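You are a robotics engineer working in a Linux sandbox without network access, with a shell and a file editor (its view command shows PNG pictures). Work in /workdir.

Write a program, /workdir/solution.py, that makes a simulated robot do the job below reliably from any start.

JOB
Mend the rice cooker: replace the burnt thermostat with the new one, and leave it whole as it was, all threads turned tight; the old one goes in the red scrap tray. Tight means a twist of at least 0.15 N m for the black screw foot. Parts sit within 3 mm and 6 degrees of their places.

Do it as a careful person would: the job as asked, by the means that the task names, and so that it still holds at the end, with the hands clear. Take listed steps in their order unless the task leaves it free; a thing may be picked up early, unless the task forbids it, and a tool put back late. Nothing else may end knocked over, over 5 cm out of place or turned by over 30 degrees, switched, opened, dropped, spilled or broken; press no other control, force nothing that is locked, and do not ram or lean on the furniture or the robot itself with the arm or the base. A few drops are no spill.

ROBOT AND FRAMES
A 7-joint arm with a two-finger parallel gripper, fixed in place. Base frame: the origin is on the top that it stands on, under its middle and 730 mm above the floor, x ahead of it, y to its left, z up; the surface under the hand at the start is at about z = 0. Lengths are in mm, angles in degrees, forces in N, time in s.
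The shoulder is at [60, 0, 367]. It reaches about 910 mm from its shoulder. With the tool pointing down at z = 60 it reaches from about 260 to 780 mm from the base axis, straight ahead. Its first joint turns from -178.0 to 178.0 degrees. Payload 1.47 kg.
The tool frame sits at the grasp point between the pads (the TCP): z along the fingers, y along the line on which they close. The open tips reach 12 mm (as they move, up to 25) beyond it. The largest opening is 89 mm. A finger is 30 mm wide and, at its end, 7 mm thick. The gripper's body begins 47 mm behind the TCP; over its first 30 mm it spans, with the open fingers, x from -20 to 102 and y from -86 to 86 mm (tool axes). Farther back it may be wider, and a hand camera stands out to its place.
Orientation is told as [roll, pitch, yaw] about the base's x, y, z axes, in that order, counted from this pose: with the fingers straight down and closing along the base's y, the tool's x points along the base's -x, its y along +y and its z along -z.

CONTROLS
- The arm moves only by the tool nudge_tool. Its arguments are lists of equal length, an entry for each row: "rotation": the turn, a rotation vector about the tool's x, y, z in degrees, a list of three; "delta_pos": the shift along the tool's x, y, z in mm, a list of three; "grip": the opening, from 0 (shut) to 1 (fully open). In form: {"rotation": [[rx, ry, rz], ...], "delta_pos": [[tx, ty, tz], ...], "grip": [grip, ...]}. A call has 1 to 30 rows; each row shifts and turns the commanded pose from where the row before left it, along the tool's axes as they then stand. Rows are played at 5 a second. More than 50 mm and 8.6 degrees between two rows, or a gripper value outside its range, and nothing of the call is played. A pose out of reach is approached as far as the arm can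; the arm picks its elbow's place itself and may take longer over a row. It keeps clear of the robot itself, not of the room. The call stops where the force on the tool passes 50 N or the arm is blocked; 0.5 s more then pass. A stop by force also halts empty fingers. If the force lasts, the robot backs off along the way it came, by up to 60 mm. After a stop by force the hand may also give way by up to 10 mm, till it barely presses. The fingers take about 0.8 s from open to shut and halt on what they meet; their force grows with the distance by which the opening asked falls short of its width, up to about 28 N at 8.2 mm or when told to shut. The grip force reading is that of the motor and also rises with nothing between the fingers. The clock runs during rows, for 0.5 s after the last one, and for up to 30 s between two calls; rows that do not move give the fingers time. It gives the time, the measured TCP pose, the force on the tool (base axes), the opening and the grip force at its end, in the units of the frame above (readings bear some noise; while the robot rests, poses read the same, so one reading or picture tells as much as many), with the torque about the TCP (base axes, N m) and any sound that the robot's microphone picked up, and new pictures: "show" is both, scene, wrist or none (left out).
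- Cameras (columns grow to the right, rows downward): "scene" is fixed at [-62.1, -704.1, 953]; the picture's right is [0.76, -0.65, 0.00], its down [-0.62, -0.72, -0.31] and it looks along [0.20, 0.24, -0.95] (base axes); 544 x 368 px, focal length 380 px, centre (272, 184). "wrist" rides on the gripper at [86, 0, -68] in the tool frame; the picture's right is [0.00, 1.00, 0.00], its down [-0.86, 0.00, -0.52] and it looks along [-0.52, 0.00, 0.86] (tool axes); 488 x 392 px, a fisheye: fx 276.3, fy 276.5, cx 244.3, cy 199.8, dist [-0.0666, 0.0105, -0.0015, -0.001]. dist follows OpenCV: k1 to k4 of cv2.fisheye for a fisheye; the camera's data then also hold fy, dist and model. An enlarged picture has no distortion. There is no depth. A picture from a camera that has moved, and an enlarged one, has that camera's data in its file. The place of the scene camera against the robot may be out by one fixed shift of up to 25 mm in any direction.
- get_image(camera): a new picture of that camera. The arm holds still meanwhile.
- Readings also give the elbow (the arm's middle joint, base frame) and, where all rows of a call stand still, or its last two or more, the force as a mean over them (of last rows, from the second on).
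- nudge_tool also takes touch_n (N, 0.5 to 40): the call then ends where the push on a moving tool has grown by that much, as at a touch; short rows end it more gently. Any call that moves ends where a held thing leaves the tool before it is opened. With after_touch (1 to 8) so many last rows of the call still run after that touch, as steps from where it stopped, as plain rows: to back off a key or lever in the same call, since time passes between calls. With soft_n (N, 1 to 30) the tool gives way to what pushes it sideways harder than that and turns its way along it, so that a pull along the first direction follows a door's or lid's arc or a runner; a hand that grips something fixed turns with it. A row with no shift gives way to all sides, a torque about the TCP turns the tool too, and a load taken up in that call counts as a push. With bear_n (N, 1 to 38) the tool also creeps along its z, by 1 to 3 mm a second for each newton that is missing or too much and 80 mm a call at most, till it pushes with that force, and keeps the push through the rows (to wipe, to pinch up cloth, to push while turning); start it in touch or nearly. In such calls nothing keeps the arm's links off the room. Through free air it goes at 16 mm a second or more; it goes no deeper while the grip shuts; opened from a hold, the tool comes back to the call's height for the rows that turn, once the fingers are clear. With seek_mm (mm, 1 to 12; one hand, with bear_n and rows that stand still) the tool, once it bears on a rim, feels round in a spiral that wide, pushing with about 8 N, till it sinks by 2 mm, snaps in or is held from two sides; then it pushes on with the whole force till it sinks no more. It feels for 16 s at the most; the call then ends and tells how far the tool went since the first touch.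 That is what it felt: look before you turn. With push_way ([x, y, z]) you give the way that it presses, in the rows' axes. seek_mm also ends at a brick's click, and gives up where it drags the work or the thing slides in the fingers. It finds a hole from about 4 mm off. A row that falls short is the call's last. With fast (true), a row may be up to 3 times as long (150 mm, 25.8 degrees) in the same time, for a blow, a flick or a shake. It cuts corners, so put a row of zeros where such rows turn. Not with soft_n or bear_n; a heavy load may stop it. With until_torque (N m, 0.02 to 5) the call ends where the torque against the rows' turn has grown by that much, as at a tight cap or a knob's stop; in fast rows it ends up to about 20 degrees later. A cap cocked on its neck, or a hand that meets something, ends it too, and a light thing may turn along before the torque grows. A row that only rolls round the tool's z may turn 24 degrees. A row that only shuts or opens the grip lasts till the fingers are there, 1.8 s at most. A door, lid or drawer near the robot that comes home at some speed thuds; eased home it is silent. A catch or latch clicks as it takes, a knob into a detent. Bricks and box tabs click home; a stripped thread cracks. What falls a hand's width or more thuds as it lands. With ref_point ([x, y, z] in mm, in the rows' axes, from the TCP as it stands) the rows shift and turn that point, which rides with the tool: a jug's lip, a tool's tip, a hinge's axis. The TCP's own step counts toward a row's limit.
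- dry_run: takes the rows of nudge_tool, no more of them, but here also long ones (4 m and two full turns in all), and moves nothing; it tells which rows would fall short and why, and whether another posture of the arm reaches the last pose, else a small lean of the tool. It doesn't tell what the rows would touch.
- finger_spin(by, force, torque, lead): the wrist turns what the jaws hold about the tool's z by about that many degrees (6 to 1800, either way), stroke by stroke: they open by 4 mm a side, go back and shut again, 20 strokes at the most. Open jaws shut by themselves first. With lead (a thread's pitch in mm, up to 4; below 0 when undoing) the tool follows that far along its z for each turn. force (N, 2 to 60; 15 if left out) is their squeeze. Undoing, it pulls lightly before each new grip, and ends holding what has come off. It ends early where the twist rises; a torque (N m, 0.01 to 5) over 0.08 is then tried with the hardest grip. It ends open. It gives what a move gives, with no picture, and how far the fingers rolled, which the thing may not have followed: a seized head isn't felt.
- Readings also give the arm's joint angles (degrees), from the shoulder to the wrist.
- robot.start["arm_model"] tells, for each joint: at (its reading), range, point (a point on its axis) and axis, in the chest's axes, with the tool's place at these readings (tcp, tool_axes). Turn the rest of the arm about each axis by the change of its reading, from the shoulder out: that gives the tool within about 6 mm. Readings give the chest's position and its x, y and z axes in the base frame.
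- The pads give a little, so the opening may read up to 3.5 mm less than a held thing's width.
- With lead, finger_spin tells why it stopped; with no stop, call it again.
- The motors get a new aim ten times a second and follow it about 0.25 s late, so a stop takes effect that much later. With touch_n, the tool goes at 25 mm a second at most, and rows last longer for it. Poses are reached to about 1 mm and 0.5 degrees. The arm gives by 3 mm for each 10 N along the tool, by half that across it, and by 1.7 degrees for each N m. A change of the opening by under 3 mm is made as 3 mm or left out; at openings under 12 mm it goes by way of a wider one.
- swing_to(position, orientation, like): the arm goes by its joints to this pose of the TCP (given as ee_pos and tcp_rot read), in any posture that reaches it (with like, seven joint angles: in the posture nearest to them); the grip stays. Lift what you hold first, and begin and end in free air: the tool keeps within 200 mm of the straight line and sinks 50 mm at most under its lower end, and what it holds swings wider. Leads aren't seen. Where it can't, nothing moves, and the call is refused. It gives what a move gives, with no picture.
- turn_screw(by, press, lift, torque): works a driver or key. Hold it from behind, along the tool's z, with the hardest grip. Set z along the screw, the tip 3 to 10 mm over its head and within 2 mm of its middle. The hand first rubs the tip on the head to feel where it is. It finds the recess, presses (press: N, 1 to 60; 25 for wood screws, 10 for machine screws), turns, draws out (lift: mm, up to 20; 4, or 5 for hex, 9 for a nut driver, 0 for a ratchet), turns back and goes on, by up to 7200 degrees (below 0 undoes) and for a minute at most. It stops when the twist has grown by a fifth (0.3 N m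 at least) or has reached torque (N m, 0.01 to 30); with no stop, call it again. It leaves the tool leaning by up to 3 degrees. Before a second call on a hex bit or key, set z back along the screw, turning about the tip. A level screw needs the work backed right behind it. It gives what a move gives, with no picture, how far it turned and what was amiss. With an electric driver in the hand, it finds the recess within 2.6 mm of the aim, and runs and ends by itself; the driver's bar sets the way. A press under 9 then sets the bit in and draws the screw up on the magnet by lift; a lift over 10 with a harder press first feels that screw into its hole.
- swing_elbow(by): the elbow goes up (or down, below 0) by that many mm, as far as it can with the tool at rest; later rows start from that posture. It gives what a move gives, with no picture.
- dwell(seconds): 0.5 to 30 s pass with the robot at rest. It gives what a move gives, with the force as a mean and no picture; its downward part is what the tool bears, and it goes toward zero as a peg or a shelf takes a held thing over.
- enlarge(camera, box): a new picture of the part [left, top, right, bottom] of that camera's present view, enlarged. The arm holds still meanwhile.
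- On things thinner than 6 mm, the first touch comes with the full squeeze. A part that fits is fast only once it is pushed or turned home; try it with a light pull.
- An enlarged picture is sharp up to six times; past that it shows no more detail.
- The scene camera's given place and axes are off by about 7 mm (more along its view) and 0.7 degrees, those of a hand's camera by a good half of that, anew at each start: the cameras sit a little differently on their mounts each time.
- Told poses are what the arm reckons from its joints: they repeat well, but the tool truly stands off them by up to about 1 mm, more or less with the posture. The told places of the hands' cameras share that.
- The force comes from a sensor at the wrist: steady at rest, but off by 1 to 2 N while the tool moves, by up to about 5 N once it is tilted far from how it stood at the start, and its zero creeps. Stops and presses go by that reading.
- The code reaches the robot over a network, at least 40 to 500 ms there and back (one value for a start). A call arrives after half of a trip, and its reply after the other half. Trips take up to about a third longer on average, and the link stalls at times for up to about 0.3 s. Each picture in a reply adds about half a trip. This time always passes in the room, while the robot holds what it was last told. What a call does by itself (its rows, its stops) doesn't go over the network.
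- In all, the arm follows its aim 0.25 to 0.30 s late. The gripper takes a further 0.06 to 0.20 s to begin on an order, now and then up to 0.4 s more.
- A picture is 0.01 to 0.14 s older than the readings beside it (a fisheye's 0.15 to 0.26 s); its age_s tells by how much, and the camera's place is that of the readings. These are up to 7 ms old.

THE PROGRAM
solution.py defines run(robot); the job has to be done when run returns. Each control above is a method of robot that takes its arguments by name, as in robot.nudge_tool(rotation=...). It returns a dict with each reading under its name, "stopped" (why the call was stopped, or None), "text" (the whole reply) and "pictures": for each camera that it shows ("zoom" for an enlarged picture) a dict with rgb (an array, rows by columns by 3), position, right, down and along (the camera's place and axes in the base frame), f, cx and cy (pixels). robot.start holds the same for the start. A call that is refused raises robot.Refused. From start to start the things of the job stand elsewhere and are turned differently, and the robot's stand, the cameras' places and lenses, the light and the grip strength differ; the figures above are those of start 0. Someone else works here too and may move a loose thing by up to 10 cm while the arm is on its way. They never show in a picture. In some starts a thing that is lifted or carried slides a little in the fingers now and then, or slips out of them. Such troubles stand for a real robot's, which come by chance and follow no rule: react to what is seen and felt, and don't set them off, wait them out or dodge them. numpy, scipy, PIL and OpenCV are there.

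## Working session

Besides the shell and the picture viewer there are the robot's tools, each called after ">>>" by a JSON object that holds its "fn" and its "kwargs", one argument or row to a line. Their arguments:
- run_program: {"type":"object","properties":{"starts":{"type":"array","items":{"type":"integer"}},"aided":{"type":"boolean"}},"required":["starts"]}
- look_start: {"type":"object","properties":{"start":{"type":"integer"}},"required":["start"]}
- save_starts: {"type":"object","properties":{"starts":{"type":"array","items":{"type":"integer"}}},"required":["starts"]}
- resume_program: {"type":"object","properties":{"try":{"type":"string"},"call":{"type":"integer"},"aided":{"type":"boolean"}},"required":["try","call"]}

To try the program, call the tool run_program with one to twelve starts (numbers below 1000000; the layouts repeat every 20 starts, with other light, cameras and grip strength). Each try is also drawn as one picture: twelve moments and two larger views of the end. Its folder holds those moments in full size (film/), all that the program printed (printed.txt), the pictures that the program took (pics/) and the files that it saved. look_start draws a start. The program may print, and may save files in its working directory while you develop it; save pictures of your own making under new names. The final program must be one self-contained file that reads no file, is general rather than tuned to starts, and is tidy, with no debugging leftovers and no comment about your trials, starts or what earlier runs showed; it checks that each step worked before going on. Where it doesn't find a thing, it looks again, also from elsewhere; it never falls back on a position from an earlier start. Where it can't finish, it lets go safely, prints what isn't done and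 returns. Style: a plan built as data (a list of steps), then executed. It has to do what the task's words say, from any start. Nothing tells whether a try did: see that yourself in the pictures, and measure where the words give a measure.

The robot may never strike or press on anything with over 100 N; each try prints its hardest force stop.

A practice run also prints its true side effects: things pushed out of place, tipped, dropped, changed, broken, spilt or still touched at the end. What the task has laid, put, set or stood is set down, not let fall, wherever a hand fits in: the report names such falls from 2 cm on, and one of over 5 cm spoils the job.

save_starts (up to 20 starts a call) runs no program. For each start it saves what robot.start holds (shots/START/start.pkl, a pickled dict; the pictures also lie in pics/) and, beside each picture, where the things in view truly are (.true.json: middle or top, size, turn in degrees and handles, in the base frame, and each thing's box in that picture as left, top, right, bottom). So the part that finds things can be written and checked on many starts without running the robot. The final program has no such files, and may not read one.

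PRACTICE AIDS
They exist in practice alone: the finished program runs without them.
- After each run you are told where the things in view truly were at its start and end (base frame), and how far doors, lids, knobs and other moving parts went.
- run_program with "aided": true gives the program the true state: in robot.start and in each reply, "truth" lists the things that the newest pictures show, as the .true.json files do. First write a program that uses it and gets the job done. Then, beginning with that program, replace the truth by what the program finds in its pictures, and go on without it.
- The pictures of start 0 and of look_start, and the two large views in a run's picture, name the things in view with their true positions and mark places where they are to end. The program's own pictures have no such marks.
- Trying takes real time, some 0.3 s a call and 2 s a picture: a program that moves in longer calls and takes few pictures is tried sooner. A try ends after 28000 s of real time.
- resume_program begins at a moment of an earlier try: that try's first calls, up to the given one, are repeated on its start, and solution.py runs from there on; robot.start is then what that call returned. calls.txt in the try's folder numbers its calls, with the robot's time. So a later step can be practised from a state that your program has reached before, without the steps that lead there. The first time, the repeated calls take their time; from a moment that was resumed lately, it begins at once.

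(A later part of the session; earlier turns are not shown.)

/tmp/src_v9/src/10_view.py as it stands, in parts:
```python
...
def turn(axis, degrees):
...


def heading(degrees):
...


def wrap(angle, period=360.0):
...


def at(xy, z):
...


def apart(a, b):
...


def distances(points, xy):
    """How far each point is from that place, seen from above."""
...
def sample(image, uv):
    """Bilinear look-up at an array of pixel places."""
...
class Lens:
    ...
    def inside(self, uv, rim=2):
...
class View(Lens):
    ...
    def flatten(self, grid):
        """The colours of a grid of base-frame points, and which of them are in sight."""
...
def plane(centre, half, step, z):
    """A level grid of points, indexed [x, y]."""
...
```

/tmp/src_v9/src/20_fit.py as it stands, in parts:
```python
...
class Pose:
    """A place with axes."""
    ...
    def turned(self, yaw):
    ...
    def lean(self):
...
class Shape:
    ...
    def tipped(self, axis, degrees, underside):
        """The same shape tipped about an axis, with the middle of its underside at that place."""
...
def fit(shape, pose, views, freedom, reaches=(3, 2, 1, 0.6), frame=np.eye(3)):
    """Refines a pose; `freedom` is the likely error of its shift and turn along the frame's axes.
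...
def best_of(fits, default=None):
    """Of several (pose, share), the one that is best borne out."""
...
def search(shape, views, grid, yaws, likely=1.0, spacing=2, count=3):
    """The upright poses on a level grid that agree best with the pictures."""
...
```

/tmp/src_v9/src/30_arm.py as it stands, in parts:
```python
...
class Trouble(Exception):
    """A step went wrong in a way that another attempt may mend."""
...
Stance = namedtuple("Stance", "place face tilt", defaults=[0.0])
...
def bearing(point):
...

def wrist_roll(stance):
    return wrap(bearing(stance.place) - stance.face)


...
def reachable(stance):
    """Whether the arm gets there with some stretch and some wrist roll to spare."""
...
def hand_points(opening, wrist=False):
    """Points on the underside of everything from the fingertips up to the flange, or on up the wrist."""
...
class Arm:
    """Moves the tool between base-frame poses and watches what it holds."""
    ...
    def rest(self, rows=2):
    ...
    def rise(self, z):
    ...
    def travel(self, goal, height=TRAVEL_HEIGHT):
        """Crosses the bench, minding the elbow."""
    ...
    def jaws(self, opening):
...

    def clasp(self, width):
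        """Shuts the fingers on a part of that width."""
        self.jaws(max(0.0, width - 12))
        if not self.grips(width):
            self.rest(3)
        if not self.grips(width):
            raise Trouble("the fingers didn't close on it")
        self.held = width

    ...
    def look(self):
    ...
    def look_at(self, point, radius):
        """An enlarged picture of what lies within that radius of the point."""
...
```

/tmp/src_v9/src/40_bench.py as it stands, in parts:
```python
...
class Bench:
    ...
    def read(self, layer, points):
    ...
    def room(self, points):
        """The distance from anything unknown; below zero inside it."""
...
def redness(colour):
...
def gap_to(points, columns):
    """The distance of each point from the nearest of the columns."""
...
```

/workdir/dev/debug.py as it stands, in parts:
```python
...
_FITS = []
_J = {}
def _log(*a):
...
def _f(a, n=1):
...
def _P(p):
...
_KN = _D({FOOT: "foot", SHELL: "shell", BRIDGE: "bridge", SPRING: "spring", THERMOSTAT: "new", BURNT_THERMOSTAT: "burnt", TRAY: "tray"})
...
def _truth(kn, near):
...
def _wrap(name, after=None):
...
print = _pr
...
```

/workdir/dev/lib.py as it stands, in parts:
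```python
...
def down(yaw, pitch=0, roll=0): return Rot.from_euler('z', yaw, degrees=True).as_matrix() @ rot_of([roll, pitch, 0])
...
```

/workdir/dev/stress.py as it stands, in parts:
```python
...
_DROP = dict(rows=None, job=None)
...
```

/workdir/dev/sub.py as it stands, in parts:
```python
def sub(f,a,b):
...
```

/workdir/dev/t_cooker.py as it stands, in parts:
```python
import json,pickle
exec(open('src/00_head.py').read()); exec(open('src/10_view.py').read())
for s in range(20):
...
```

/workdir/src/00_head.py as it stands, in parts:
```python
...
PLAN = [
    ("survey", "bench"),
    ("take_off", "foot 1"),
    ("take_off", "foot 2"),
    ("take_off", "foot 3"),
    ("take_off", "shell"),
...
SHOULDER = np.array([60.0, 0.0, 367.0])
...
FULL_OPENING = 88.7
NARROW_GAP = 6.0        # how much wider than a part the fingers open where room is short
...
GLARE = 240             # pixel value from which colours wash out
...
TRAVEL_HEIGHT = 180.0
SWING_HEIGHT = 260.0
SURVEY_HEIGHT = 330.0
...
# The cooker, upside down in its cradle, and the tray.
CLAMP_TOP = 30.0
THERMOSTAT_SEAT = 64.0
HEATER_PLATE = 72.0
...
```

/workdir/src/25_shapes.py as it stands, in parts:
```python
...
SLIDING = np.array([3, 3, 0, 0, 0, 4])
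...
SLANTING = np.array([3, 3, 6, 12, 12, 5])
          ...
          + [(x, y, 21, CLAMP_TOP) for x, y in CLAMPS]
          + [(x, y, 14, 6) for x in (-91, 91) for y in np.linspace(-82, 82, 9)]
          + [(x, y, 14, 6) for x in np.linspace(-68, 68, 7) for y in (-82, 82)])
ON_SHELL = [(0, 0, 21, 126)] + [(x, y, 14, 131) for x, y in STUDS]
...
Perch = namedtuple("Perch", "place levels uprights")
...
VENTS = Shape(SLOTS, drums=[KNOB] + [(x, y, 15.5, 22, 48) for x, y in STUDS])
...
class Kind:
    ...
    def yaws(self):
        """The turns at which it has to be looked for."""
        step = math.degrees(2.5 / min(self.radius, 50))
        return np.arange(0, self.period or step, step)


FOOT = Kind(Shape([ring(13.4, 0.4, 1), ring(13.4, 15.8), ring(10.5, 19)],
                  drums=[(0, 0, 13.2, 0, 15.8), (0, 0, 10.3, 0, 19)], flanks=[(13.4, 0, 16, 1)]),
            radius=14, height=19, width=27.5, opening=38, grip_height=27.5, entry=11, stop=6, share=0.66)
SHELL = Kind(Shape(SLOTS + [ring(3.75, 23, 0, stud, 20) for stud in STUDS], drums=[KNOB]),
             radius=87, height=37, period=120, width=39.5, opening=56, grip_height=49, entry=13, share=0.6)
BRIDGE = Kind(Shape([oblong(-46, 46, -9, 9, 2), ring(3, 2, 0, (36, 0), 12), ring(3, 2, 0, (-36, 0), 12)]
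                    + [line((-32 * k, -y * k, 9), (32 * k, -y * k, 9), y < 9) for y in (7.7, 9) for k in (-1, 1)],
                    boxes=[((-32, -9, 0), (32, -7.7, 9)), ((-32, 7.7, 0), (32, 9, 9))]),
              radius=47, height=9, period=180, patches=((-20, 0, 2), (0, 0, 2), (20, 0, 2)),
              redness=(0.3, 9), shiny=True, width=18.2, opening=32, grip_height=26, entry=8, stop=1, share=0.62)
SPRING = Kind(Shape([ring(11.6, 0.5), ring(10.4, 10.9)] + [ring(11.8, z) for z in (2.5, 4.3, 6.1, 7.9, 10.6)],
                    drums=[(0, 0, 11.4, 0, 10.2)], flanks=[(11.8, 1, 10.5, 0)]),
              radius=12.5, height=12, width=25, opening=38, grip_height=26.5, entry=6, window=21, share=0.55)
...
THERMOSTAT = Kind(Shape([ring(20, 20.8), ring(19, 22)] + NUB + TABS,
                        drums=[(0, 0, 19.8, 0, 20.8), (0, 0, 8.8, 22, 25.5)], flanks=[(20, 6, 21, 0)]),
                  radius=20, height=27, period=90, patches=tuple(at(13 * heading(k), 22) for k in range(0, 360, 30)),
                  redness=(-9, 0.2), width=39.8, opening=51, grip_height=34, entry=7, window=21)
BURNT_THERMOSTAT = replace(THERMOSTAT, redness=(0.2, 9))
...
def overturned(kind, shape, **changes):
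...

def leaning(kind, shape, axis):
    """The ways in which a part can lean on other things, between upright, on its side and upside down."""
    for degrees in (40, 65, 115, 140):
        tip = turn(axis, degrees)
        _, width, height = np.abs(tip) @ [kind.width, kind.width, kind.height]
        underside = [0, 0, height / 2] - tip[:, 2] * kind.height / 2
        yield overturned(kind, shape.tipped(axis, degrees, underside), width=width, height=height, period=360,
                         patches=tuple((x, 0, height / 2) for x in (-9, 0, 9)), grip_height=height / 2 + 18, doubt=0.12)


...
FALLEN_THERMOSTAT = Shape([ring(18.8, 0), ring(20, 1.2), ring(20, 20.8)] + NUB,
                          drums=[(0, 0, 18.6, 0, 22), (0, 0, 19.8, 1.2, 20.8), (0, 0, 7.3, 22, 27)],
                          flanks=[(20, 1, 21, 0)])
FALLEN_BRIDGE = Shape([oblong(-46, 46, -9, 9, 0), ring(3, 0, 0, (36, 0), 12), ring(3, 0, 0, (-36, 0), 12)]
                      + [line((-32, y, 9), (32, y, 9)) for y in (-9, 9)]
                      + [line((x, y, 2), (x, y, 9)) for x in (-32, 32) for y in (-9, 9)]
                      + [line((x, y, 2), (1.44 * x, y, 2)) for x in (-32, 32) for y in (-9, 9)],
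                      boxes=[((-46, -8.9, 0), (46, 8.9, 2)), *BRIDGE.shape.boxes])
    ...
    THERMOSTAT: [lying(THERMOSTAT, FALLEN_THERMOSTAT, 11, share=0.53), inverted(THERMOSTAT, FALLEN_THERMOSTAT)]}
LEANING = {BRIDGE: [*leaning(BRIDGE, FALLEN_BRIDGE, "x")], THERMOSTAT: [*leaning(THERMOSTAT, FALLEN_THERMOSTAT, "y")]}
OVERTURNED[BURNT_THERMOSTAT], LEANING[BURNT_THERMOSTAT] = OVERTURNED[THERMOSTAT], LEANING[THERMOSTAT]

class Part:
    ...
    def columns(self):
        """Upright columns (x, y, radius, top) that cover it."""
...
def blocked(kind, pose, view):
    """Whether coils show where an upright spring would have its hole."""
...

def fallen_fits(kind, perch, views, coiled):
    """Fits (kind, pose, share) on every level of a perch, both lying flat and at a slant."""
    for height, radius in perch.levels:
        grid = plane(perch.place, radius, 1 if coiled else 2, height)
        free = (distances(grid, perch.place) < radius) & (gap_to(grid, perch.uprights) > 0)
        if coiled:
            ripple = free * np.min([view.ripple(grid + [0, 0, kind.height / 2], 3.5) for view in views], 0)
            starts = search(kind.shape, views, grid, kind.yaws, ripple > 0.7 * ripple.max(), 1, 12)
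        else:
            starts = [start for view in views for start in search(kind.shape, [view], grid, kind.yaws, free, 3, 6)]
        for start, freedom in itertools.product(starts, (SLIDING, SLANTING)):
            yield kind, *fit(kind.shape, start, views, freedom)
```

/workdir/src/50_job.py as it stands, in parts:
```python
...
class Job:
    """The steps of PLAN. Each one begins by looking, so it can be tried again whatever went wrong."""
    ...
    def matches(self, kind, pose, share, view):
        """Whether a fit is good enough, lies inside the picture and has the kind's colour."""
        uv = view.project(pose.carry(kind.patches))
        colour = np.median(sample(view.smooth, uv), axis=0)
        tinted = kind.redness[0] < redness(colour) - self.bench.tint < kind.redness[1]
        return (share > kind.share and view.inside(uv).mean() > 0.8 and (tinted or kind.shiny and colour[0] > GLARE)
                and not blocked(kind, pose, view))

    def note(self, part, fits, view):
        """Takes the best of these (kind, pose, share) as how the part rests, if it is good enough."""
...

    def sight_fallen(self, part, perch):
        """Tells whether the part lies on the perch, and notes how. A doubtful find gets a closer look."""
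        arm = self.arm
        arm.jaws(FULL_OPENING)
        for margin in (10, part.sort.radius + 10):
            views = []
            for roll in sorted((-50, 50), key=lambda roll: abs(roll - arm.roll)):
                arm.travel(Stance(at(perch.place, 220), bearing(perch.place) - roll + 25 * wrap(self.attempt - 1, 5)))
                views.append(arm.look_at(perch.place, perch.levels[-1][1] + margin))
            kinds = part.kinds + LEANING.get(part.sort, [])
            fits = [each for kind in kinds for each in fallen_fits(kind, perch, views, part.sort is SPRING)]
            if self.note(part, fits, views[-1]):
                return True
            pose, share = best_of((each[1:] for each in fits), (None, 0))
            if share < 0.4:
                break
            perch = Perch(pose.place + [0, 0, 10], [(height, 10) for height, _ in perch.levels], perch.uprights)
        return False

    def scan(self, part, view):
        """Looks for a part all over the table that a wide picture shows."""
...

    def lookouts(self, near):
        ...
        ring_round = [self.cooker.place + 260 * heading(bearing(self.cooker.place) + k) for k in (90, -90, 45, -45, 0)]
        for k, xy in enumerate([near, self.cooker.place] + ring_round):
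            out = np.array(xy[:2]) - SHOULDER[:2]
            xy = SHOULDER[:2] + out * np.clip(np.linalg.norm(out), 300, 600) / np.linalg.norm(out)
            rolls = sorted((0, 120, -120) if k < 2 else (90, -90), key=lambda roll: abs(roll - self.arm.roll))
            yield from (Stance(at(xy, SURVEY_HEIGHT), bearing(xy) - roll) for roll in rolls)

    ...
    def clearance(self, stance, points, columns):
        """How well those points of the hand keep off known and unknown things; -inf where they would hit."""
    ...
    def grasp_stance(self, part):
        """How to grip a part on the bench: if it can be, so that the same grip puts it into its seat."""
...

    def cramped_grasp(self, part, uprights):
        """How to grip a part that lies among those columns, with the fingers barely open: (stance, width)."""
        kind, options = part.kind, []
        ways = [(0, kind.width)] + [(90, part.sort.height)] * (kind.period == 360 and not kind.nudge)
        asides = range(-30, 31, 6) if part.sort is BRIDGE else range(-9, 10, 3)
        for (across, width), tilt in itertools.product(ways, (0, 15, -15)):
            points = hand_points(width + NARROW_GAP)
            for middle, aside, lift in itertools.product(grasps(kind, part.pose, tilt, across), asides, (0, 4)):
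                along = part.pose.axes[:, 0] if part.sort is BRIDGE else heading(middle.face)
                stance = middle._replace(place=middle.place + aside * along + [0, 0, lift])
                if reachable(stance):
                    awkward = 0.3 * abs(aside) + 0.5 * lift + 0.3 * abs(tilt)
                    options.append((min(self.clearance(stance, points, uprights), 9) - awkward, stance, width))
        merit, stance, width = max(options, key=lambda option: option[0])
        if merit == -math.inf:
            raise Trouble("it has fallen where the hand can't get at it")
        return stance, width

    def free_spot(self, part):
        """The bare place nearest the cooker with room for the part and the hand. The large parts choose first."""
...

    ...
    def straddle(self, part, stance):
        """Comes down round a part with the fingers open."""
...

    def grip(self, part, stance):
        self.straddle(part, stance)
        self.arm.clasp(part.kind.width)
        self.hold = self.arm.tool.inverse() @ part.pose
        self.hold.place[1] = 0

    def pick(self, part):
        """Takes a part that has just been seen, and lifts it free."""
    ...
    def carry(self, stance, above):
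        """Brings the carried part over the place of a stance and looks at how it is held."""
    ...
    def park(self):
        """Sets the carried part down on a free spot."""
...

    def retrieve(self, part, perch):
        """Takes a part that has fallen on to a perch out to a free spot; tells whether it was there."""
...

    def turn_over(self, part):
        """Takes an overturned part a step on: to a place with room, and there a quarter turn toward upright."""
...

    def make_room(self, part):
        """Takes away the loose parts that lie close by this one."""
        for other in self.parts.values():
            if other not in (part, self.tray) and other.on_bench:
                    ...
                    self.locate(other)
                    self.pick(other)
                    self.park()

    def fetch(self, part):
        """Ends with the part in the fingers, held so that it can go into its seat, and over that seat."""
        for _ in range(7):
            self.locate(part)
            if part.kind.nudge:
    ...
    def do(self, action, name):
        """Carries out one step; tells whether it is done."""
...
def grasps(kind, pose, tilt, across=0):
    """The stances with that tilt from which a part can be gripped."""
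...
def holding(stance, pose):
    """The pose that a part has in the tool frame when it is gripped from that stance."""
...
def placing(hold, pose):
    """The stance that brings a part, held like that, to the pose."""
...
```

```bash
cd /workdir && python - <<'EOF'
exec(open('/workdir/dev/sub.py').read())
sub('25_shapes.py','''def leaning(kind, shape, axis):
    """The ways in which a part can lean on other things, between upright, on its side and upside down."""
    for degrees in (40, 65, 115, 140):
        tip = turn(axis, degrees)
        _, width, height = np.abs(tip) @ [kind.width, kind.width, kind.height]
        underside = [0, 0, height / 2] - tip[:, 2] * kind.height / 2
        yield overturned(kind, shape.tipped(axis, degrees, underside), width=width, height=height, period=360,
                         patches=tuple((x, 0, height / 2) for x in (-9, 0, 9)), grip_height=height / 2 + 18, doubt=0.12)
''','''def leaning(kind, shape, axis, degrees):
    """A part that other things hold tipped about an axis."""
    tip = turn(axis, degrees)
    _, width, height = np.abs(tip) @ [kind.width, kind.width, kind.height]
    underside = [0, 0, height / 2] - tip[:, 2] * kind.height / 2
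    return overturned(kind, shape.tipped(axis, degrees, underside), width=width, height=height, period=360, share=0.58,
                      patches=tuple((x, 0, height / 2) for x in (0, -15, 15)), grip_height=height / 2 + 18, doubt=0.12)
''')
sub('25_shapes.py','''LEANING = {BRIDGE: [*leaning(BRIDGE, FALLEN_BRIDGE, "x")], THERMOSTAT: [*leaning(THERMOSTAT, FALLEN_THERMOSTAT, "y")]}
''','''LEANING = {BRIDGE: [leaning(BRIDGE, FALLEN_BRIDGE, "x", degrees) for degrees in (35, 62, 118, 145)],
           THERMOSTAT: [leaning(THERMOSTAT, FALLEN_THERMOSTAT, "y", degrees) for degrees in (35, 120, 145)]}
''')
sub('25_shapes.py','patches=((-20, 0, 2), (0, 0, 2), (20, 0, 2))','patches=((0, 0, 2), (-20, 0, 2), (20, 0, 2))')
sub('25_shapes.py','''        return np.arange(0, self.period or step, step)
''','''        return np.arange(0, self.period or step, step)

    def could_have(self, colours, tint):
        """Which of these colours it may show in a picture whose table has that redness."""
        red = redness(colours) - tint
        return (self.redness[0] < red) & (red < self.redness[1]) | self.shiny & (colours[..., 0] > GLARE)
''')
s=open('/workdir/src/25_shapes.py').read()
s=s[:s.index('def fallen_fits')]+'''def fallen_fits(part, perch, views, tint):
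    """Fits (kind, pose, share) on every level of a perch, in every way that the part can lie or lean."""
    coiled = part.sort is SPRING
    for kind, (height, radius) in itertools.product(part.kinds + LEANING.get(part.sort, []), perch.levels):
        grid = plane(perch.place, radius, 1 if coiled else 2, height)
        free = (distances(grid, perch.place) < radius) & (gap_to(grid, perch.uprights) > 0)
        if coiled:
            ripple = free * np.min([view.ripple(grid + [0, 0, kind.height / 2], 3.5) for view in views], 0)
            starts = search(kind.shape, views, grid, kind.yaws, ripple > 0.7 * ripple.max(), 1, 12)
        else:
            starts = []
            for view in views:
                likely = free & kind.could_have(view.flatten(grid + kind.patches[0])[0], tint)
                starts += search(kind.shape, [view], grid, kind.yaws, likely, 3, 6)
        for start, freedom in itertools.product(starts, (SLIDING, SLANTING)):
            yield kind, *fit(kind.shape, start, views, freedom)


def vent_fits(place, spread, views):
    """Fits (pose, share) of the shell at any slant and height, tried where the pictures show most fine pattern."""
    grids = [plane(place, spread, 2, z) for z in range(25, 160, 12)]
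    ripples = np.array([np.min([view.ripple(grid, 28) for view in views], 0) for grid in grids])
    for slant, (grid, ripple), view in itertools.product(range(5, 60, 12), zip(grids, ripples), views):
        shape = VENTS.tipped("y", slant, turn("y", slant) @ [0, 0, -23])
        for start in search(shape, [view], grid, np.arange(0, 360, 3), ripple > 0.88 * ripples.max(), count=1):
            yield fit(VENTS, fit(VENTS, start @ shape.frame, [view], SLANTING)[0], views, SLANTING)
'''
open('/workdir/src/25_shapes.py','w').write(s)
sub('50_job.py','''        colour = np.median(sample(view.smooth, uv), axis=0)
        tinted = kind.redness[0] < redness(colour) - self.bench.tint < kind.redness[1]
        return (share > kind.share and view.inside(uv).mean() > 0.8 and (tinted or kind.shiny and colour[0] > GLARE)
                and not blocked(kind, pose, view))
''','''        return (share > kind.share and view.inside(uv).mean() > 0.8 and not blocked(kind, pose, view)
                and kind.could_have(np.median(sample(view.smooth, uv), axis=0), self.bench.tint))
''')
s=open('/workdir/src/50_job.py').read()
a,b=s.index('    def sight_fallen'),s.index('    def scan(')
s=s[:a]+'''    def two_views(self, place, radius, height):
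        """Pictures of a place from two sides; each new attempt takes them from elsewhere."""
        arm, views = self.arm, []
        arm.jaws(FULL_OPENING)
        for roll in sorted((-50, 50), key=lambda roll: abs(roll - arm.roll)):
            arm.travel(Stance(at(overhead(place), height), bearing(place) - roll + 25 * wrap(self.attempt - 1, 5)))
            views.append(arm.look_at(place, radius))
        return views

    def sight_fallen(self, part, perch):
        """Tells whether the part lies on the perch, and notes how. A doubtful find gets a closer look."""
        for margin in (10, part.sort.radius + 10):
            views = self.two_views(perch.place, perch.levels[-1][1] + margin, 220)
            fits = list(fallen_fits(part, perch, views, self.bench.tint))
            if self.note(part, fits, views[-1]):
                return True
            pose, share = best_of((each[1:] for each in fits), (None, 0))
            if share < 0.4:
                break
            perch = Perch(pose.place + [0, 0, 10], [(height, 10) for height, _ in perch.levels], perch.uprights)
        return False

    def sight_slanted(self, shell):
        """Tells whether the shell lies near where it was lost, at whatever slant, and notes how."""
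        place = at(shell.pose.place, HEATER_PLATE)
        for spread, height in ((130, SURVEY_HEIGHT), (15, SWING_HEIGHT)):
            pose, share = best_of(vent_fits(place, spread, self.two_views(place, spread + 60, height)), (None, 0))
            if share < 0.35:
                return False
            place = pose.carry([0, 0, 23])
        if share > SHELL.share:
            shell.pose = pose.turned(15 * round((shell.pose.yaw - pose.yaw) / 15))
        return share > SHELL.share

'''+s[b:]
open('/workdir/src/50_job.py','w').write(s)
sub('50_job.py','''        for k, xy in enumerate([near, self.cooker.place] + ring_round):
            out = np.array(xy[:2]) - SHOULDER[:2]
            xy = SHOULDER[:2] + out * np.clip(np.linalg.norm(out), 300, 600) / np.linalg.norm(out)
''','''        for k, xy in enumerate(map(overhead, [near, self.cooker.place] + ring_round)):
''')
sub('30_arm.py','''def wrist_roll(stance):''','''def overhead(point):
    """The nearest place over which the hand can stand high up."""
    return SHOULDER + np.clip(apart(point, SHOULDER), 300, 600) * heading(bearing(point))


def wrist_roll(stance):''')
sub('30_arm.py','''    def clasp(self, width):''','''    def gauge(self):
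        """Shuts the fingers on a part that may turn between them; returns the width to grip it by."""
        self.jaws(0)
        self.rest(3)
        return max(7.0, self.now["grip_width"])

    def clasp(self, width):''')
sub('50_job.py','''    def grip(self, part, stance):
        self.straddle(part, stance)
        self.arm.clasp(part.kind.width)
''','''    def grip(self, part, stance, may_turn=False):
        self.straddle(part, stance)
        self.arm.clasp(self.arm.gauge() if may_turn else part.kind.width)
''')
s=open('/workdir/src/50_job.py').read()
a,b=s.index('    def retrieve('),s.index('    def turn_over(')
s=s[:a]+'''    def draw_out(self, part, uprights):
        """Takes a part from among those columns to a free spot."""
        stance, width = self.cramped_grasp(part, uprights)
        part.kind = replace(part.kind, width=width, opening=width + NARROW_GAP)
        self.arm.travel(stance._replace(place=at(stance.place, TRAVEL_HEIGHT)))
        self.grip(part, stance, may_turn=part.sort is BRIDGE)
        self.carried = part
        self.park()

    def level_out(self, shell):
        """Grips the slanted shell squarely, levels it high up and takes it to a free spot."""
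        hold = holding(Stance(at((0, 0), SHELL.grip_height), 0), Pose((0, 0, 0)))
        stances = [placing(hold, way) for way in map(shell.pose.turned, range(0, 360, 3)) if abs(way.axes[2, 1]) < 0.04]
        stance = min(filter(reachable, stances), key=lambda stance: abs(wrist_roll(stance)), default=None)
        if stance is None:
            raise Trouble("it has fallen where the hand can't get at it")
        self.arm.travel(stance._replace(place=at(stance.place, 220)))
        self.grip(shell, stance)
        self.carried = shell
        self.arm.travel(Stance(at(overhead(stance.place), SWING_HEIGHT), stance.face))
        self.park()

    def retrieve(self, part, perch):
        """Takes a part that has fallen on to a perch out to a free spot; tells whether it was there."""
        if part is self.shell and self.sight_slanted(part):
            self.level_out(part)
        elif part is not self.shell and self.sight_fallen(part, perch):
            self.draw_out(part, perch.uprights)
        else:
            return False
        return True

'''+s[b:]
a,b=s.index('    def cramped_grasp('),s.index('    def free_spot(')
s=s[:a]+'''    def cramped_grasp(self, part, uprights):
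        """How to grip a part that lies among those columns, with the fingers barely open: (stance, width)."""
        kind, options = part.kind, [(-math.inf, None, None)]
        ways = [(0, kind.width)] + [(90, part.sort.height)] * (kind.period == 360 and kind.righting > 0)
        asides = range(-40, 41, 4) if part.sort is BRIDGE else range(-9, 10, 3)
        for (across, width), tilt in itertools.product(ways, (0, 15, -15, 36)):
            points = hand_points(width + NARROW_GAP)
            for middle, aside, lift in itertools.product(grasps(kind, part.pose, tilt, across), asides, (0, 4)):
                along = part.pose.axes[:, 0] if part.sort is BRIDGE else heading(middle.face)
                stance = middle._replace(place=middle.place + aside * along + [0, 0, lift])
                if reachable(stance):
                    awkward = 0.3 * abs(aside) + 0.5 * lift + 0.3 * abs(tilt)
                    options.append((min(self.clearance(stance, points, uprights), 9) - awkward, stance, width))
        merit, stance, width = max(options, key=lambda option: option[0])
        if merit == -math.inf:
            raise Trouble("it has fallen where the hand can't get at it")
        return stance, width

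'''+s[b:]
open('/workdir/src/50_job.py','w').write(s)
EOF
grep -n "grasp_stance" src/50_job.py; grep -v '^   #' runs/047_start309/log.txt | grep -v 'share 0\.[0-4]. .*NO\|alts\|COOKER' | cut -c1-190 | sed -n '/LET GO/,$p' | head -70
```

```text
197:            stance, before = self.grasp_stance(part), part.pose
266:    def grasp_stance(self, part):
355:            self.grip(part, self.grasp_stance(part))
473:                self.straddle(part, self.grasp_stance(part))
!! take_off spring: LET GO at 233 from the middle, z 180
 > recover []
 > take_off ['spring']
 > retrieve ['spring']
  SEE sight_fallen spring-lying #293 share 0.50 red 0.06 NO [193.89 -334.54 82.06] yaw 177.0 lean 3.7 
 > hunt ['spring']
  SEE sight spring #299 share 0.65 red 0.62 ok [196.64 -506.90 0.00] yaw 75.1 lean 0.0 TRUE [198.0, -509.0, 10.0] z0 4.0 yaw 36.0 tilt 0
  SEE sight spring #301 share 0.51 red 0.57 NO [197.85 -508.51 0.00] yaw 75.1 lean 0.0 TRUE [198.0, -509.0, 10.0] z0 4.0 yaw 36.0 tilt 0
  SEE sight spring #305 share 0.68 red 0.70 ok [199.34 -507.91 0.00] yaw 75.1 lean 0.0 TRUE [198.0, -509.0, 10.0] z0 4.0 yaw 36.0 tilt 0
  SEE sight spring #307 share 0.70 red 0.74 ok [199.56 -509.56 0.00] yaw 75.1 lean 0.0 TRUE [198.0, -509.0, 10.0] z0 4.0 yaw 36.0 tilt 0
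 > scrap ['burnt thermostat']
  SEE in_cooker burnt #310 share 0.85 red 0.42 ok [266.63 -330.25 64.11] yaw 89.8 lean 0.1 TRUE [267.0, -330.0, 78.0] z0 64.0 yaw -90.0 tilt 0
 > pick ['burnt thermostat']
!! scrap burnt thermostat: LET GO at 1 from the middle, z 190
 > recover []
 > scrap ['burnt thermostat']
  SEE sight tray #322 share 0.79 red 1.32 ok [170.67 -517.00 0.00] yaw 138.2 lean 0.0 TRUE [166.0, -512.0, 4.0] z0 0 yaw -42.0 tilt None
  SEE in_cooker burnt #326 share 0.83 red 0.42 ok [266.26 -330.50 63.94] yaw 87.9 lean 0.1 TRUE [267.0, -330.0, 78.0] z0 64.0 yaw -92.0 tilt 0
 > pick ['burnt thermostat']
  SEE sight tray #335 share 0.95 red 1.00 ok [164.82 -510.89 0.00] yaw 138.2 lean 0.0 TRUE [166.0, -512.0, 4.0] z0 0 yaw -42.0 tilt None
  HOLD burnt #336 share 0.74 hold [-0.44 0.03 33.92] change [0.16 0.03 -0.35] rot [0.1 0.4 -0.2] world [176.28 -493.36 155.88] yaw 73.3 lean 0.4 TRUE [177.0, -493.0, 169.0] z0 156.0 yaw -107
 > release []
  SEE sight tray #346 share 0.66 red 1.48 ok [166.64 -510.42 0.00] yaw 138.1 lean 0.0 TRUE [166.0, -512.0, 4.0] z0 0 yaw -42.0 tilt None
  SEE sight burnt #347 share 0.64 red 0.36 ok [164.20 -510.99 4.00] yaw 144.8 lean 0.0 TRUE [165.0, -511.0, 18.0] z0 4.0 yaw -162.0 tilt 0
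 > put_in ['new thermostat']
  SEATED False [-332.39 155.10 -64.00] yaw -113.9 lean 0.0
  SEE sight new #354 share 0.92 red 0.02 ok [111.36 -662.85 0.00] yaw -24.0 lean 0.0 TRUE [112.0, -662.0, 14.0] z0 0.0 yaw 66.0 tilt 0
 > pick ['new thermostat']
!! put_in new thermostat: LET GO at 73 from the middle, z 184
 > recover []
 > put_in ['new thermostat']
  SEATED False [-66.80 29.73 116.00] yaw -95.1 lean 0.0
 > retrieve ['new thermostat']
 > hunt ['new thermostat']
  SEE sight new-inv #394 share 0.85 red 0.12 ok [408.66 -535.07 0.00] yaw -5.1 lean 0.0 TRUE [410.0, -535.0, 14.0] z0 0.0 yaw 120.0 tilt 180
  SEE sight new-inv #396 share 0.64 red 0.09 ok [408.54 -535.74 0.00] yaw -5.1 lean 0.0 TRUE [410.0, -535.0, 14.0] z0 0.0 yaw 120.0 tilt 180
  SEE sight new-inv #400 share 0.80 red 0.15 ok [409.14 -535.99 0.00] yaw -5.1 lean 0.0 TRUE [410.0, -535.0, 14.0] z0 0.0 yaw 120.0 tilt 180
 > turn_over ['new thermostat']
  TURNPLACE [16.41 -579.95 0.00] yaw 155.7 lean 0.0 roll 110 clear [9, 24]
 > pick ['new thermostat']
  HOLD new-inv #408 share 0.99 hold [10.49 -0.12 33.39] change [-0.00 -0.12 -0.19] rot [-0.0 0.0 0.0] world [16.18 -579.73 35.27] yaw 35.5 lean 0.1 TRUE [17.0, -579.0, 49.0] z0 35.0 yaw 160.
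 > release []
  SEE sight new-inv #421 share 0.90 red 0.02 ok [-22.46 -523.21 0.00] yaw 35.5 lean 0.0 TRUE [-22.0, -523.0, 14.0] z0 0.0 yaw 164.0 tilt 180
  SEE sight new-inv #426 share 0.79 red 0.02 ok [-22.63 -523.20 0.00] yaw 35.5 lean 0.0 TRUE [-22.0, -523.0, 14.0] z0 0.0 yaw 164.0 tilt 180
 > turn_over ['new thermostat']
  TURNPLACE [16.41 -579.95 0.00] yaw 155.7 lean 0.0 roll 110 clear [9, 24]
 > pick ['new thermostat']
  HOLD new-inv #434 share 0.82 hold [0.17 0.22 34.70] change [-0.17 0.22 0.20] rot [0.2 0.3 -0.0] world [16.29 -579.16 34.80] yaw 76.1 lean 0.4 TRUE [17.0, -579.0, 48.0] z0 35.0 yaw -156.0 t
 > release []
  SEE sight new-inv #444 share 0.85 red 0.03 ok [16.34 -579.04 0.00] yaw 76.1 lean 0.0 TRUE [17.0, -579.0, 14.0] z0 0.0 yaw -156.0 tilt 180
 > turn_over ['new thermostat']
  TURNPLACE [16.41 -579.95 0.00] yaw 155.7 lean 0.0 roll 110 clear [9, 24]
 > release []
  SEE sight new-lying #464 share 0.69 red 0.25 ok [19.14 -589.45 0.00] yaw 152.4 lean 0.0 TRUE [19.0, -586.0, 20.0] z0 -6.0 yaw -115.0 tilt 90
  SEE sight new-lying #469 share 0.77 red 0.03 ok [19.89 -586.90 0.00] yaw 155.4 lean 0.0 TRUE [19.0, -586.0, 20.0] z0 -6.0 yaw -115.0 tilt 90
 > turn_over ['new thermostat']
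  TURNPLACE [16.41 -579.95 0.00] yaw 155.7 lean 0.0 roll 110 clear [9, 31]
!! put_in new thermostat: it slipped out of the fingers
 > recover []
 > put_in ['new thermostat']
  SEATED False [-256.69 245.45 116.00] yaw 65.5 lean 0.0
 > retrieve ['new thermostat']
 > hunt ['new thermostat']
  SEE sight new-lying #499 share 0.80 red 0.04 ok [-20.23 -564.85 0.00] yaw -25.0 lean 0.0 TRUE [-17.0, -567.0, 20.0] z0 -7.0 yaw -115.0 tilt 90
  SEE sight new-lying #501 share 0.76 red 0.05 ok [-19.96 -565.40 0.00] yaw -25.2 lean 0.0 TRUE [-17.0, -567.0, 20.0] z0 -7.0 yaw -115.0 tilt 90
  SEE sight new-lying #505 share 0.84 red 0.04 ok [-20.15 -565.72 0.00] yaw -25.3 lean 0.0 TRUE [-17.0, -567.0, 20.0] z0 -7.0 yaw -115.0 tilt 90
 > turn_over ['new thermostat']
  TURNPLACE [16.32 -580.26 0.00] yaw 155.7 lean 0.0 roll 110 clear [9, 31]
 > pick ['new thermostat']
  HOLD new-lying #514 share 0.81 hold [1.43 -0.07 35.22] change [0.48 -0.07 1.22] rot [-0.0 0.6 0.3] world [16.77 -580.65 34.59] yaw 155.4 lean 0.7 TRUE [15.0, -579.0, 55.0] z0 28.0 yaw 65.0
```

```bash
cd /workdir && awk '/#56[6-9]/{p=1} p' runs/047_start309/log.txt | grep -v 'enlarge\|get_image\|share 0\.[0-4]. .*NO\|alts\|COOKER' | cut -c1-170 | head -48
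```

```text
  SEATED False [-179.53 66.44 -86.00] yaw -14.9 lean 0.0
   #568 nudge n1 t1033 p[266.2 -330.4 190.2] r[-0.2 -0.2 90.0] F[0.0 -0.7 -0.8] Tz-0.01 w37.5 g0.1 j3 38 j7 30   
   #569 nudge n11 t1036 p[196.1 -509.8 179.4] r[0.1 -15.0 5.0] F[0.0 -0.6 -0.3] Tz0.02 w37.5 g0.0 j3 25 j7 89   
   #570 nudge n5 t1038 p[196.8 -509.2 90.3] r[0.1 -14.9 5.1] F[0.1 -0.5 -0.8] Tz0.01 w37.5 g0.0 j3 22 j7 88   
  SEE sight spring #571 share 0.54 red 0.31 NO [201.91 -509.54 0.00] yaw 75.1 lean 0.0 TRUE [198.0, -509.0, 10.0] z0 4.0 yaw 36.0 tilt 0
 > hunt ['spring']
   #576 nudge n6 t1044 p[195.9 -509.8 329.3] r[0.1 -14.9 5.1] F[0.1 -0.5 -0.5] Tz0.01 w37.5 g0.1 j3 25 j7 90   
   #577 nudge n6 t1047 p[199.6 -509.6 329.2] r[0.1 -0.3 -14.7] F[0.0 -0.6 -0.8] Tz-0.01 w37.5 g0.0 j3 22 j7 123   
  SEE sight spring #579 share 0.67 red 0.76 ok [197.96 -509.40 0.00] yaw 75.1 lean 0.0 TRUE [198.0, -509.0, 10.0] z0 4.0 yaw 36.0 tilt 0
   #580 nudge n3 t1050 p[197.2 -509.7 329.4] r[0.1 -0.3 -14.7] F[0.1 -0.5 -0.8] Tz0.0 w37.5 g0.0 j3 22 j7 123   
  SEE sight spring #581 share 0.71 red 0.78 ok [198.19 -509.43 0.00] yaw 75.1 lean 0.0 TRUE [198.0, -509.0, 10.0] z0 4.0 yaw 36.0 tilt 0
   #582 nudge n1 t1052 p[197.2 -509.6 329.4] r[0.1 -0.3 -14.7] F[0.1 -0.5 -0.9] Tz-0.01 w37.5 g0.0 j3 22 j7 123   
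   #583 nudge n4 t1053 p[198.5 -509.8 179.7] r[0.1 -0.3 -5.1] F[0.5 -0.8 -0.4] Tz-0.01 w37.5 g0.1 j3 22 j7 118   
   #584 nudge n5 t1055 p[198.4 -509.0 86.5] r[0.1 -0.3 -5.2] F[0.1 -0.8 -1.2] Tz-0.01 w37.5 g0.0 j3 19 j7 123   
  SEE sight spring #585 share 0.61 red 1.04 ok [200.69 -509.41 0.00] yaw 75.1 lean 0.0 TRUE [198.0, -509.0, 10.0] z0 4.0 yaw 36.0 tilt 0
 > pick ['spring']
   #586 nudge n1 t1057 p[198.4 -509.0 86.7] r[0.1 -0.3 -5.2] F[0.1 -0.5 -0.8] Tz0.0 w37.5 g0.0 j3 19 j7 123   
   #587 nudge n6 t1059 p[204.8 -510.2 48.9] r[0.1 12.0 5.2] F[-0.2 3.3 13.1] Tz-0.07 w38.4 g2.7 j3 10 j7 128   
   #588 nudge n5 t1061 p[203.0 -509.1 42.1] r[-0.2 11.9 5.1] F[-0.1 3.3 13.2] Tz-0.03 w40.8 g4.5 j3 9 j7 128   
   #589 nudge n4 t1062 p[203.0 -509.2 43.0] r[-0.3 12.1 5.1] F[0.9 -0.5 2.5] Tz-0.02 w38.7 g0.3 j3 9 j7 128 {'touch_n': 3.0} stopped in row 2: the force on the tool chang
   #590 nudge n9 t1063 p[202.6 -508.4 43.5] r[-0.3 12.1 5.1] F[0.4 -1.4 1.6] Tz-0.03 w38.7 g0.1 j3 9 j7 128 {'touch_n': 3.0} stopped in row 3: the force on the tool chang
!! put_in spring: the fingers met something on the way down
 > recover []
   #591 nudge n1 t1064 p[202.1 -507.4 43.3] r[-0.3 12.0 5.2] F[0.9 -1.3 1.7] Tz-0.04 w38.7 g0.1 j3 9 j7 128   
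   #592 nudge n1 t1066 p[202.1 -507.2 43.2] r[-0.2 12.1 5.2] F[0.6 -1.1 1.4] Tz-0.02 w48.3 g0.0 j3 9 j7 128   
   #593 nudge n4 t1067 p[201.3 -507.6 179.6] r[-0.3 12.0 5.2] F[0.2 -0.8 -0.7] Tz-0.03 w47.7 g0.0 j3 14 j7 120   
 > put_in ['spring']
   #594 nudge n1 t1068 p[201.7 -508.4 189.2] r[0.2 12.2 5.3] F[0.3 -0.4 -0.8] Tz-0.01 w47.7 g0.0 j3 14 j7 119   
   #595 nudge n13 t1072 p[260.9 -305.7 190.5] r[-0.2 -0.2 89.7] F[0.1 -0.2 -0.9] Tz0.0 w47.7 g0.0 j3 26 j7 30   
  SEATED False [-179.21 65.59 -86.00] yaw -14.9 lean 0.0
   #598 nudge n1 t1074 p[260.9 -305.9 190.4] r[-0.2 -0.2 89.6] F[0.0 -0.5 -1.0] Tz0.0 w37.5 g0.0 j3 26 j7 30   
   #599 nudge n10 t1077 p[201.6 -509.3 179.0] r[0.3 11.7 15.0] F[0.1 -0.4 -1.2] Tz-0.02 w37.5 g0.1 j3 14 j7 111   
   #600 nudge n5 t1079 p[203.1 -507.5 90.4] r[0.3 11.7 15.1] F[0.2 -0.8 -1.2] Tz-0.02 w37.5 g0.0 j3 11 j7 117   
  SEE sight spring #601 share 0.80 red 0.88 ok [201.22 -518.49 0.00] yaw 75.1 lean 0.0 TRUE [199.0, -519.0, 10.0] z0 4.0 yaw 37.0 tilt 0
 > pick ['spring']
   #602 nudge n1 t1081 p[203.1 -507.6 90.5] r[0.3 11.7 15.1] F[0.1 -0.5 -1.0] Tz-0.01 w37.5 g0.1 j3 11 j7 117   
   #603 nudge n18 t1085 p[198.4 -516.2 91.3] r[-0.3 18.4 154.7] F[-0.1 -0.4 -0.6] Tz0.01 w37.5 g0.0 j3 50 j7 -25   
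   #604 nudge n6 t1087 p[197.7 -515.6 43.8] r[-0.6 18.0 154.5] F[0.3 -0.6 -0.2] Tz0.02 w37.5 g0.0 j3 44 j7 -22   
   #605 nudge n5 t1089 p[198.4 -517.2 43.7] r[0.1 18.0 155.2] F[0.4 -0.2 -0.6] Tz0.0 w37.5 g0.0 j3 43 j7 -22   
   #606 nudge n5 t1091 p[197.9 -517.0 43.2] r[0.1 18.0 155.2] F[0.2 -0.2 -0.9] Tz0.01 w37.5 g0.0 j3 43 j7 -22   
   #607 nudge n4 t1092 p[197.3 -517.1 34.4] r[0.1 18.0 155.2] F[0.0 -0.5 -0.6] Tz0.02 w37.5 g0.0 j3 42 j7 -22 {'touch_n': 3.0} stopped in row 4: the force on the tool cha
   #608 nudge n3 t1094 p[197.2 -516.4 31.6] r[0.2 18.0 155.2] F[0.4 -0.2 0.1] Tz0.01 w37.5 g0.0 j3 41 j7 -22 {'touch_n': 3.0}  
   #609 nudge n1 t1097 p[197.6 -516.4 32.5] r[0.3 18.0 155.3] F[0.0 -0.6 1.3] Tz0.02 w26.1 g28.5 j3 41 j7 -22   
 > park []
  SPOT spring [146.3 -630.2]
   #610 nudge n4 t1098 p[197.0 -516.3 183.2] r[0.0 18.0 155.2] F[0.4 -0.7 -2.0] Tz0.01 w26.1 g27.3 j3 65 j7 -30   
   #611 nudge n6 t1099 p[190.6 -531.1 183.4] r[-0.1 18.1 149.5] F[0.3 -0.6 -1.6] Tz0.01 w26.1 g27.7 j3 62 j7 -26  stopped in row 1: the held thing left the tool; the comm
!! put_in spring: the arm didn't get there (stopped in row 1: the held thing left the tool; the commanded pose is now the measured one)
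```

```bash
cd /workdir && python - <<'EOF'
exec(open('/workdir/dev/sub.py').read())
sub('50_job.py','''        """Takes away the loose parts that lie close by this one."""
''','''        """Takes away the loose parts that lie close by this one, and moves it if the hand still has no room."""
''')
sub('50_job.py','''                    self.pick(other)
                    self.park()
''','''                    self.pick(other)
                    self.park()
        try:
            self.grasp_stance(part)
        except Trouble:
            self.retrieve(part, Perch(at(part.pose.place, 10), [(0, 15), (CRADLE_PLATE, 15)], self.columns(part)))
''')
sub('00_head.py','''CLAMP_TOP = 30.0
''','''CRADLE_PLATE = 6.0
CLAMP_TOP = 30.0
''')
sub('25_shapes.py','(x, y, 14, 6) for x in (-91','(x, y, 14, CRADLE_PLATE) for x in (-91')
sub('25_shapes.py','(x, y, 14, 6) for x in np','(x, y, 14, CRADLE_PLATE) for x in np')
EOF
cat > dev/stress_shell.py <<'EOF'
def _run0(robot):
    job = _DROP["job"] = Job(robot)
    _rnd.seed(int(np.asarray(robot.start["pictures"]["wrist"]["rgb"]).sum()))
    steps = [(s, 0) for s in PLAN[:4]] + [(s, 0.9) for s in [PLAN[4], PLAN[11]] * 2]
    for (action, name), p in steps:
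        _DROP["rows"] = _rnd.randint(0, 7) if action == "take_off" else _rnd.randint(5, 12)
        if _rnd.random() > p:
            _DROP["rows"] = None
        if not job.do(action, name):
            print("FAILED", action, name)
            break
    _DROP["rows"] = None
    job.arm.rise(SURVEY_HEIGHT)
EOF
cat >> dev/debug.py <<'EOF'
_vf0 = vent_fits
def vent_fits(place, spread, views):
    t0 = _tm.process_time()
    r = list(_vf0(place, spread, views))
    b = best_of(r, (None, 0))
    _log(f"  VENTS #{views[0].n} #{views[1].n} n {len(r)} cpu {_tm.process_time() - t0:.0f} share {b[1]:.2f} mid {_f(b[0].carry([0, 0, 18])) if b[0] else ''} {_P(b[0])}", _truth("shell", place))
    _FITS.append(dict(who="vents", kind="shell", n=views[1].n, place=place, spread=spread, share=b[1], mount=_J["arm"].mount, truth=views[1].truth))
    return r
_ai0 = Arm.__init__
def _ai(self, robot):
    _ai0(self, robot)
    _J["arm"] = self
Arm.__init__ = _ai
_wrap("cramped_grasp", lambda self, r, b, *a: _log(f"  CRAMPED {_f(r[0].place)} face {r[0].face:.0f} tilt {r[0].tilt} width {r[1]:.1f} clear {self.clearance(r[0], hand_points(r[1] + NARROW_GAP), a[1]):.1f}"))
for _k, _vs in LEANING.items():
    for _i, _v in enumerate(_vs):
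        if _k is not BURNT_THERMOSTAT:
            _KN[_v] = _KN[_k] + f"-lean{_i}"
EOF
dev/build.sh dev/debug.py dev/stress.py dev/stress_shell.py; awk 'length>120{print FILENAME": "FNR}' src/*.py
```

```text
2065 solution.py
```

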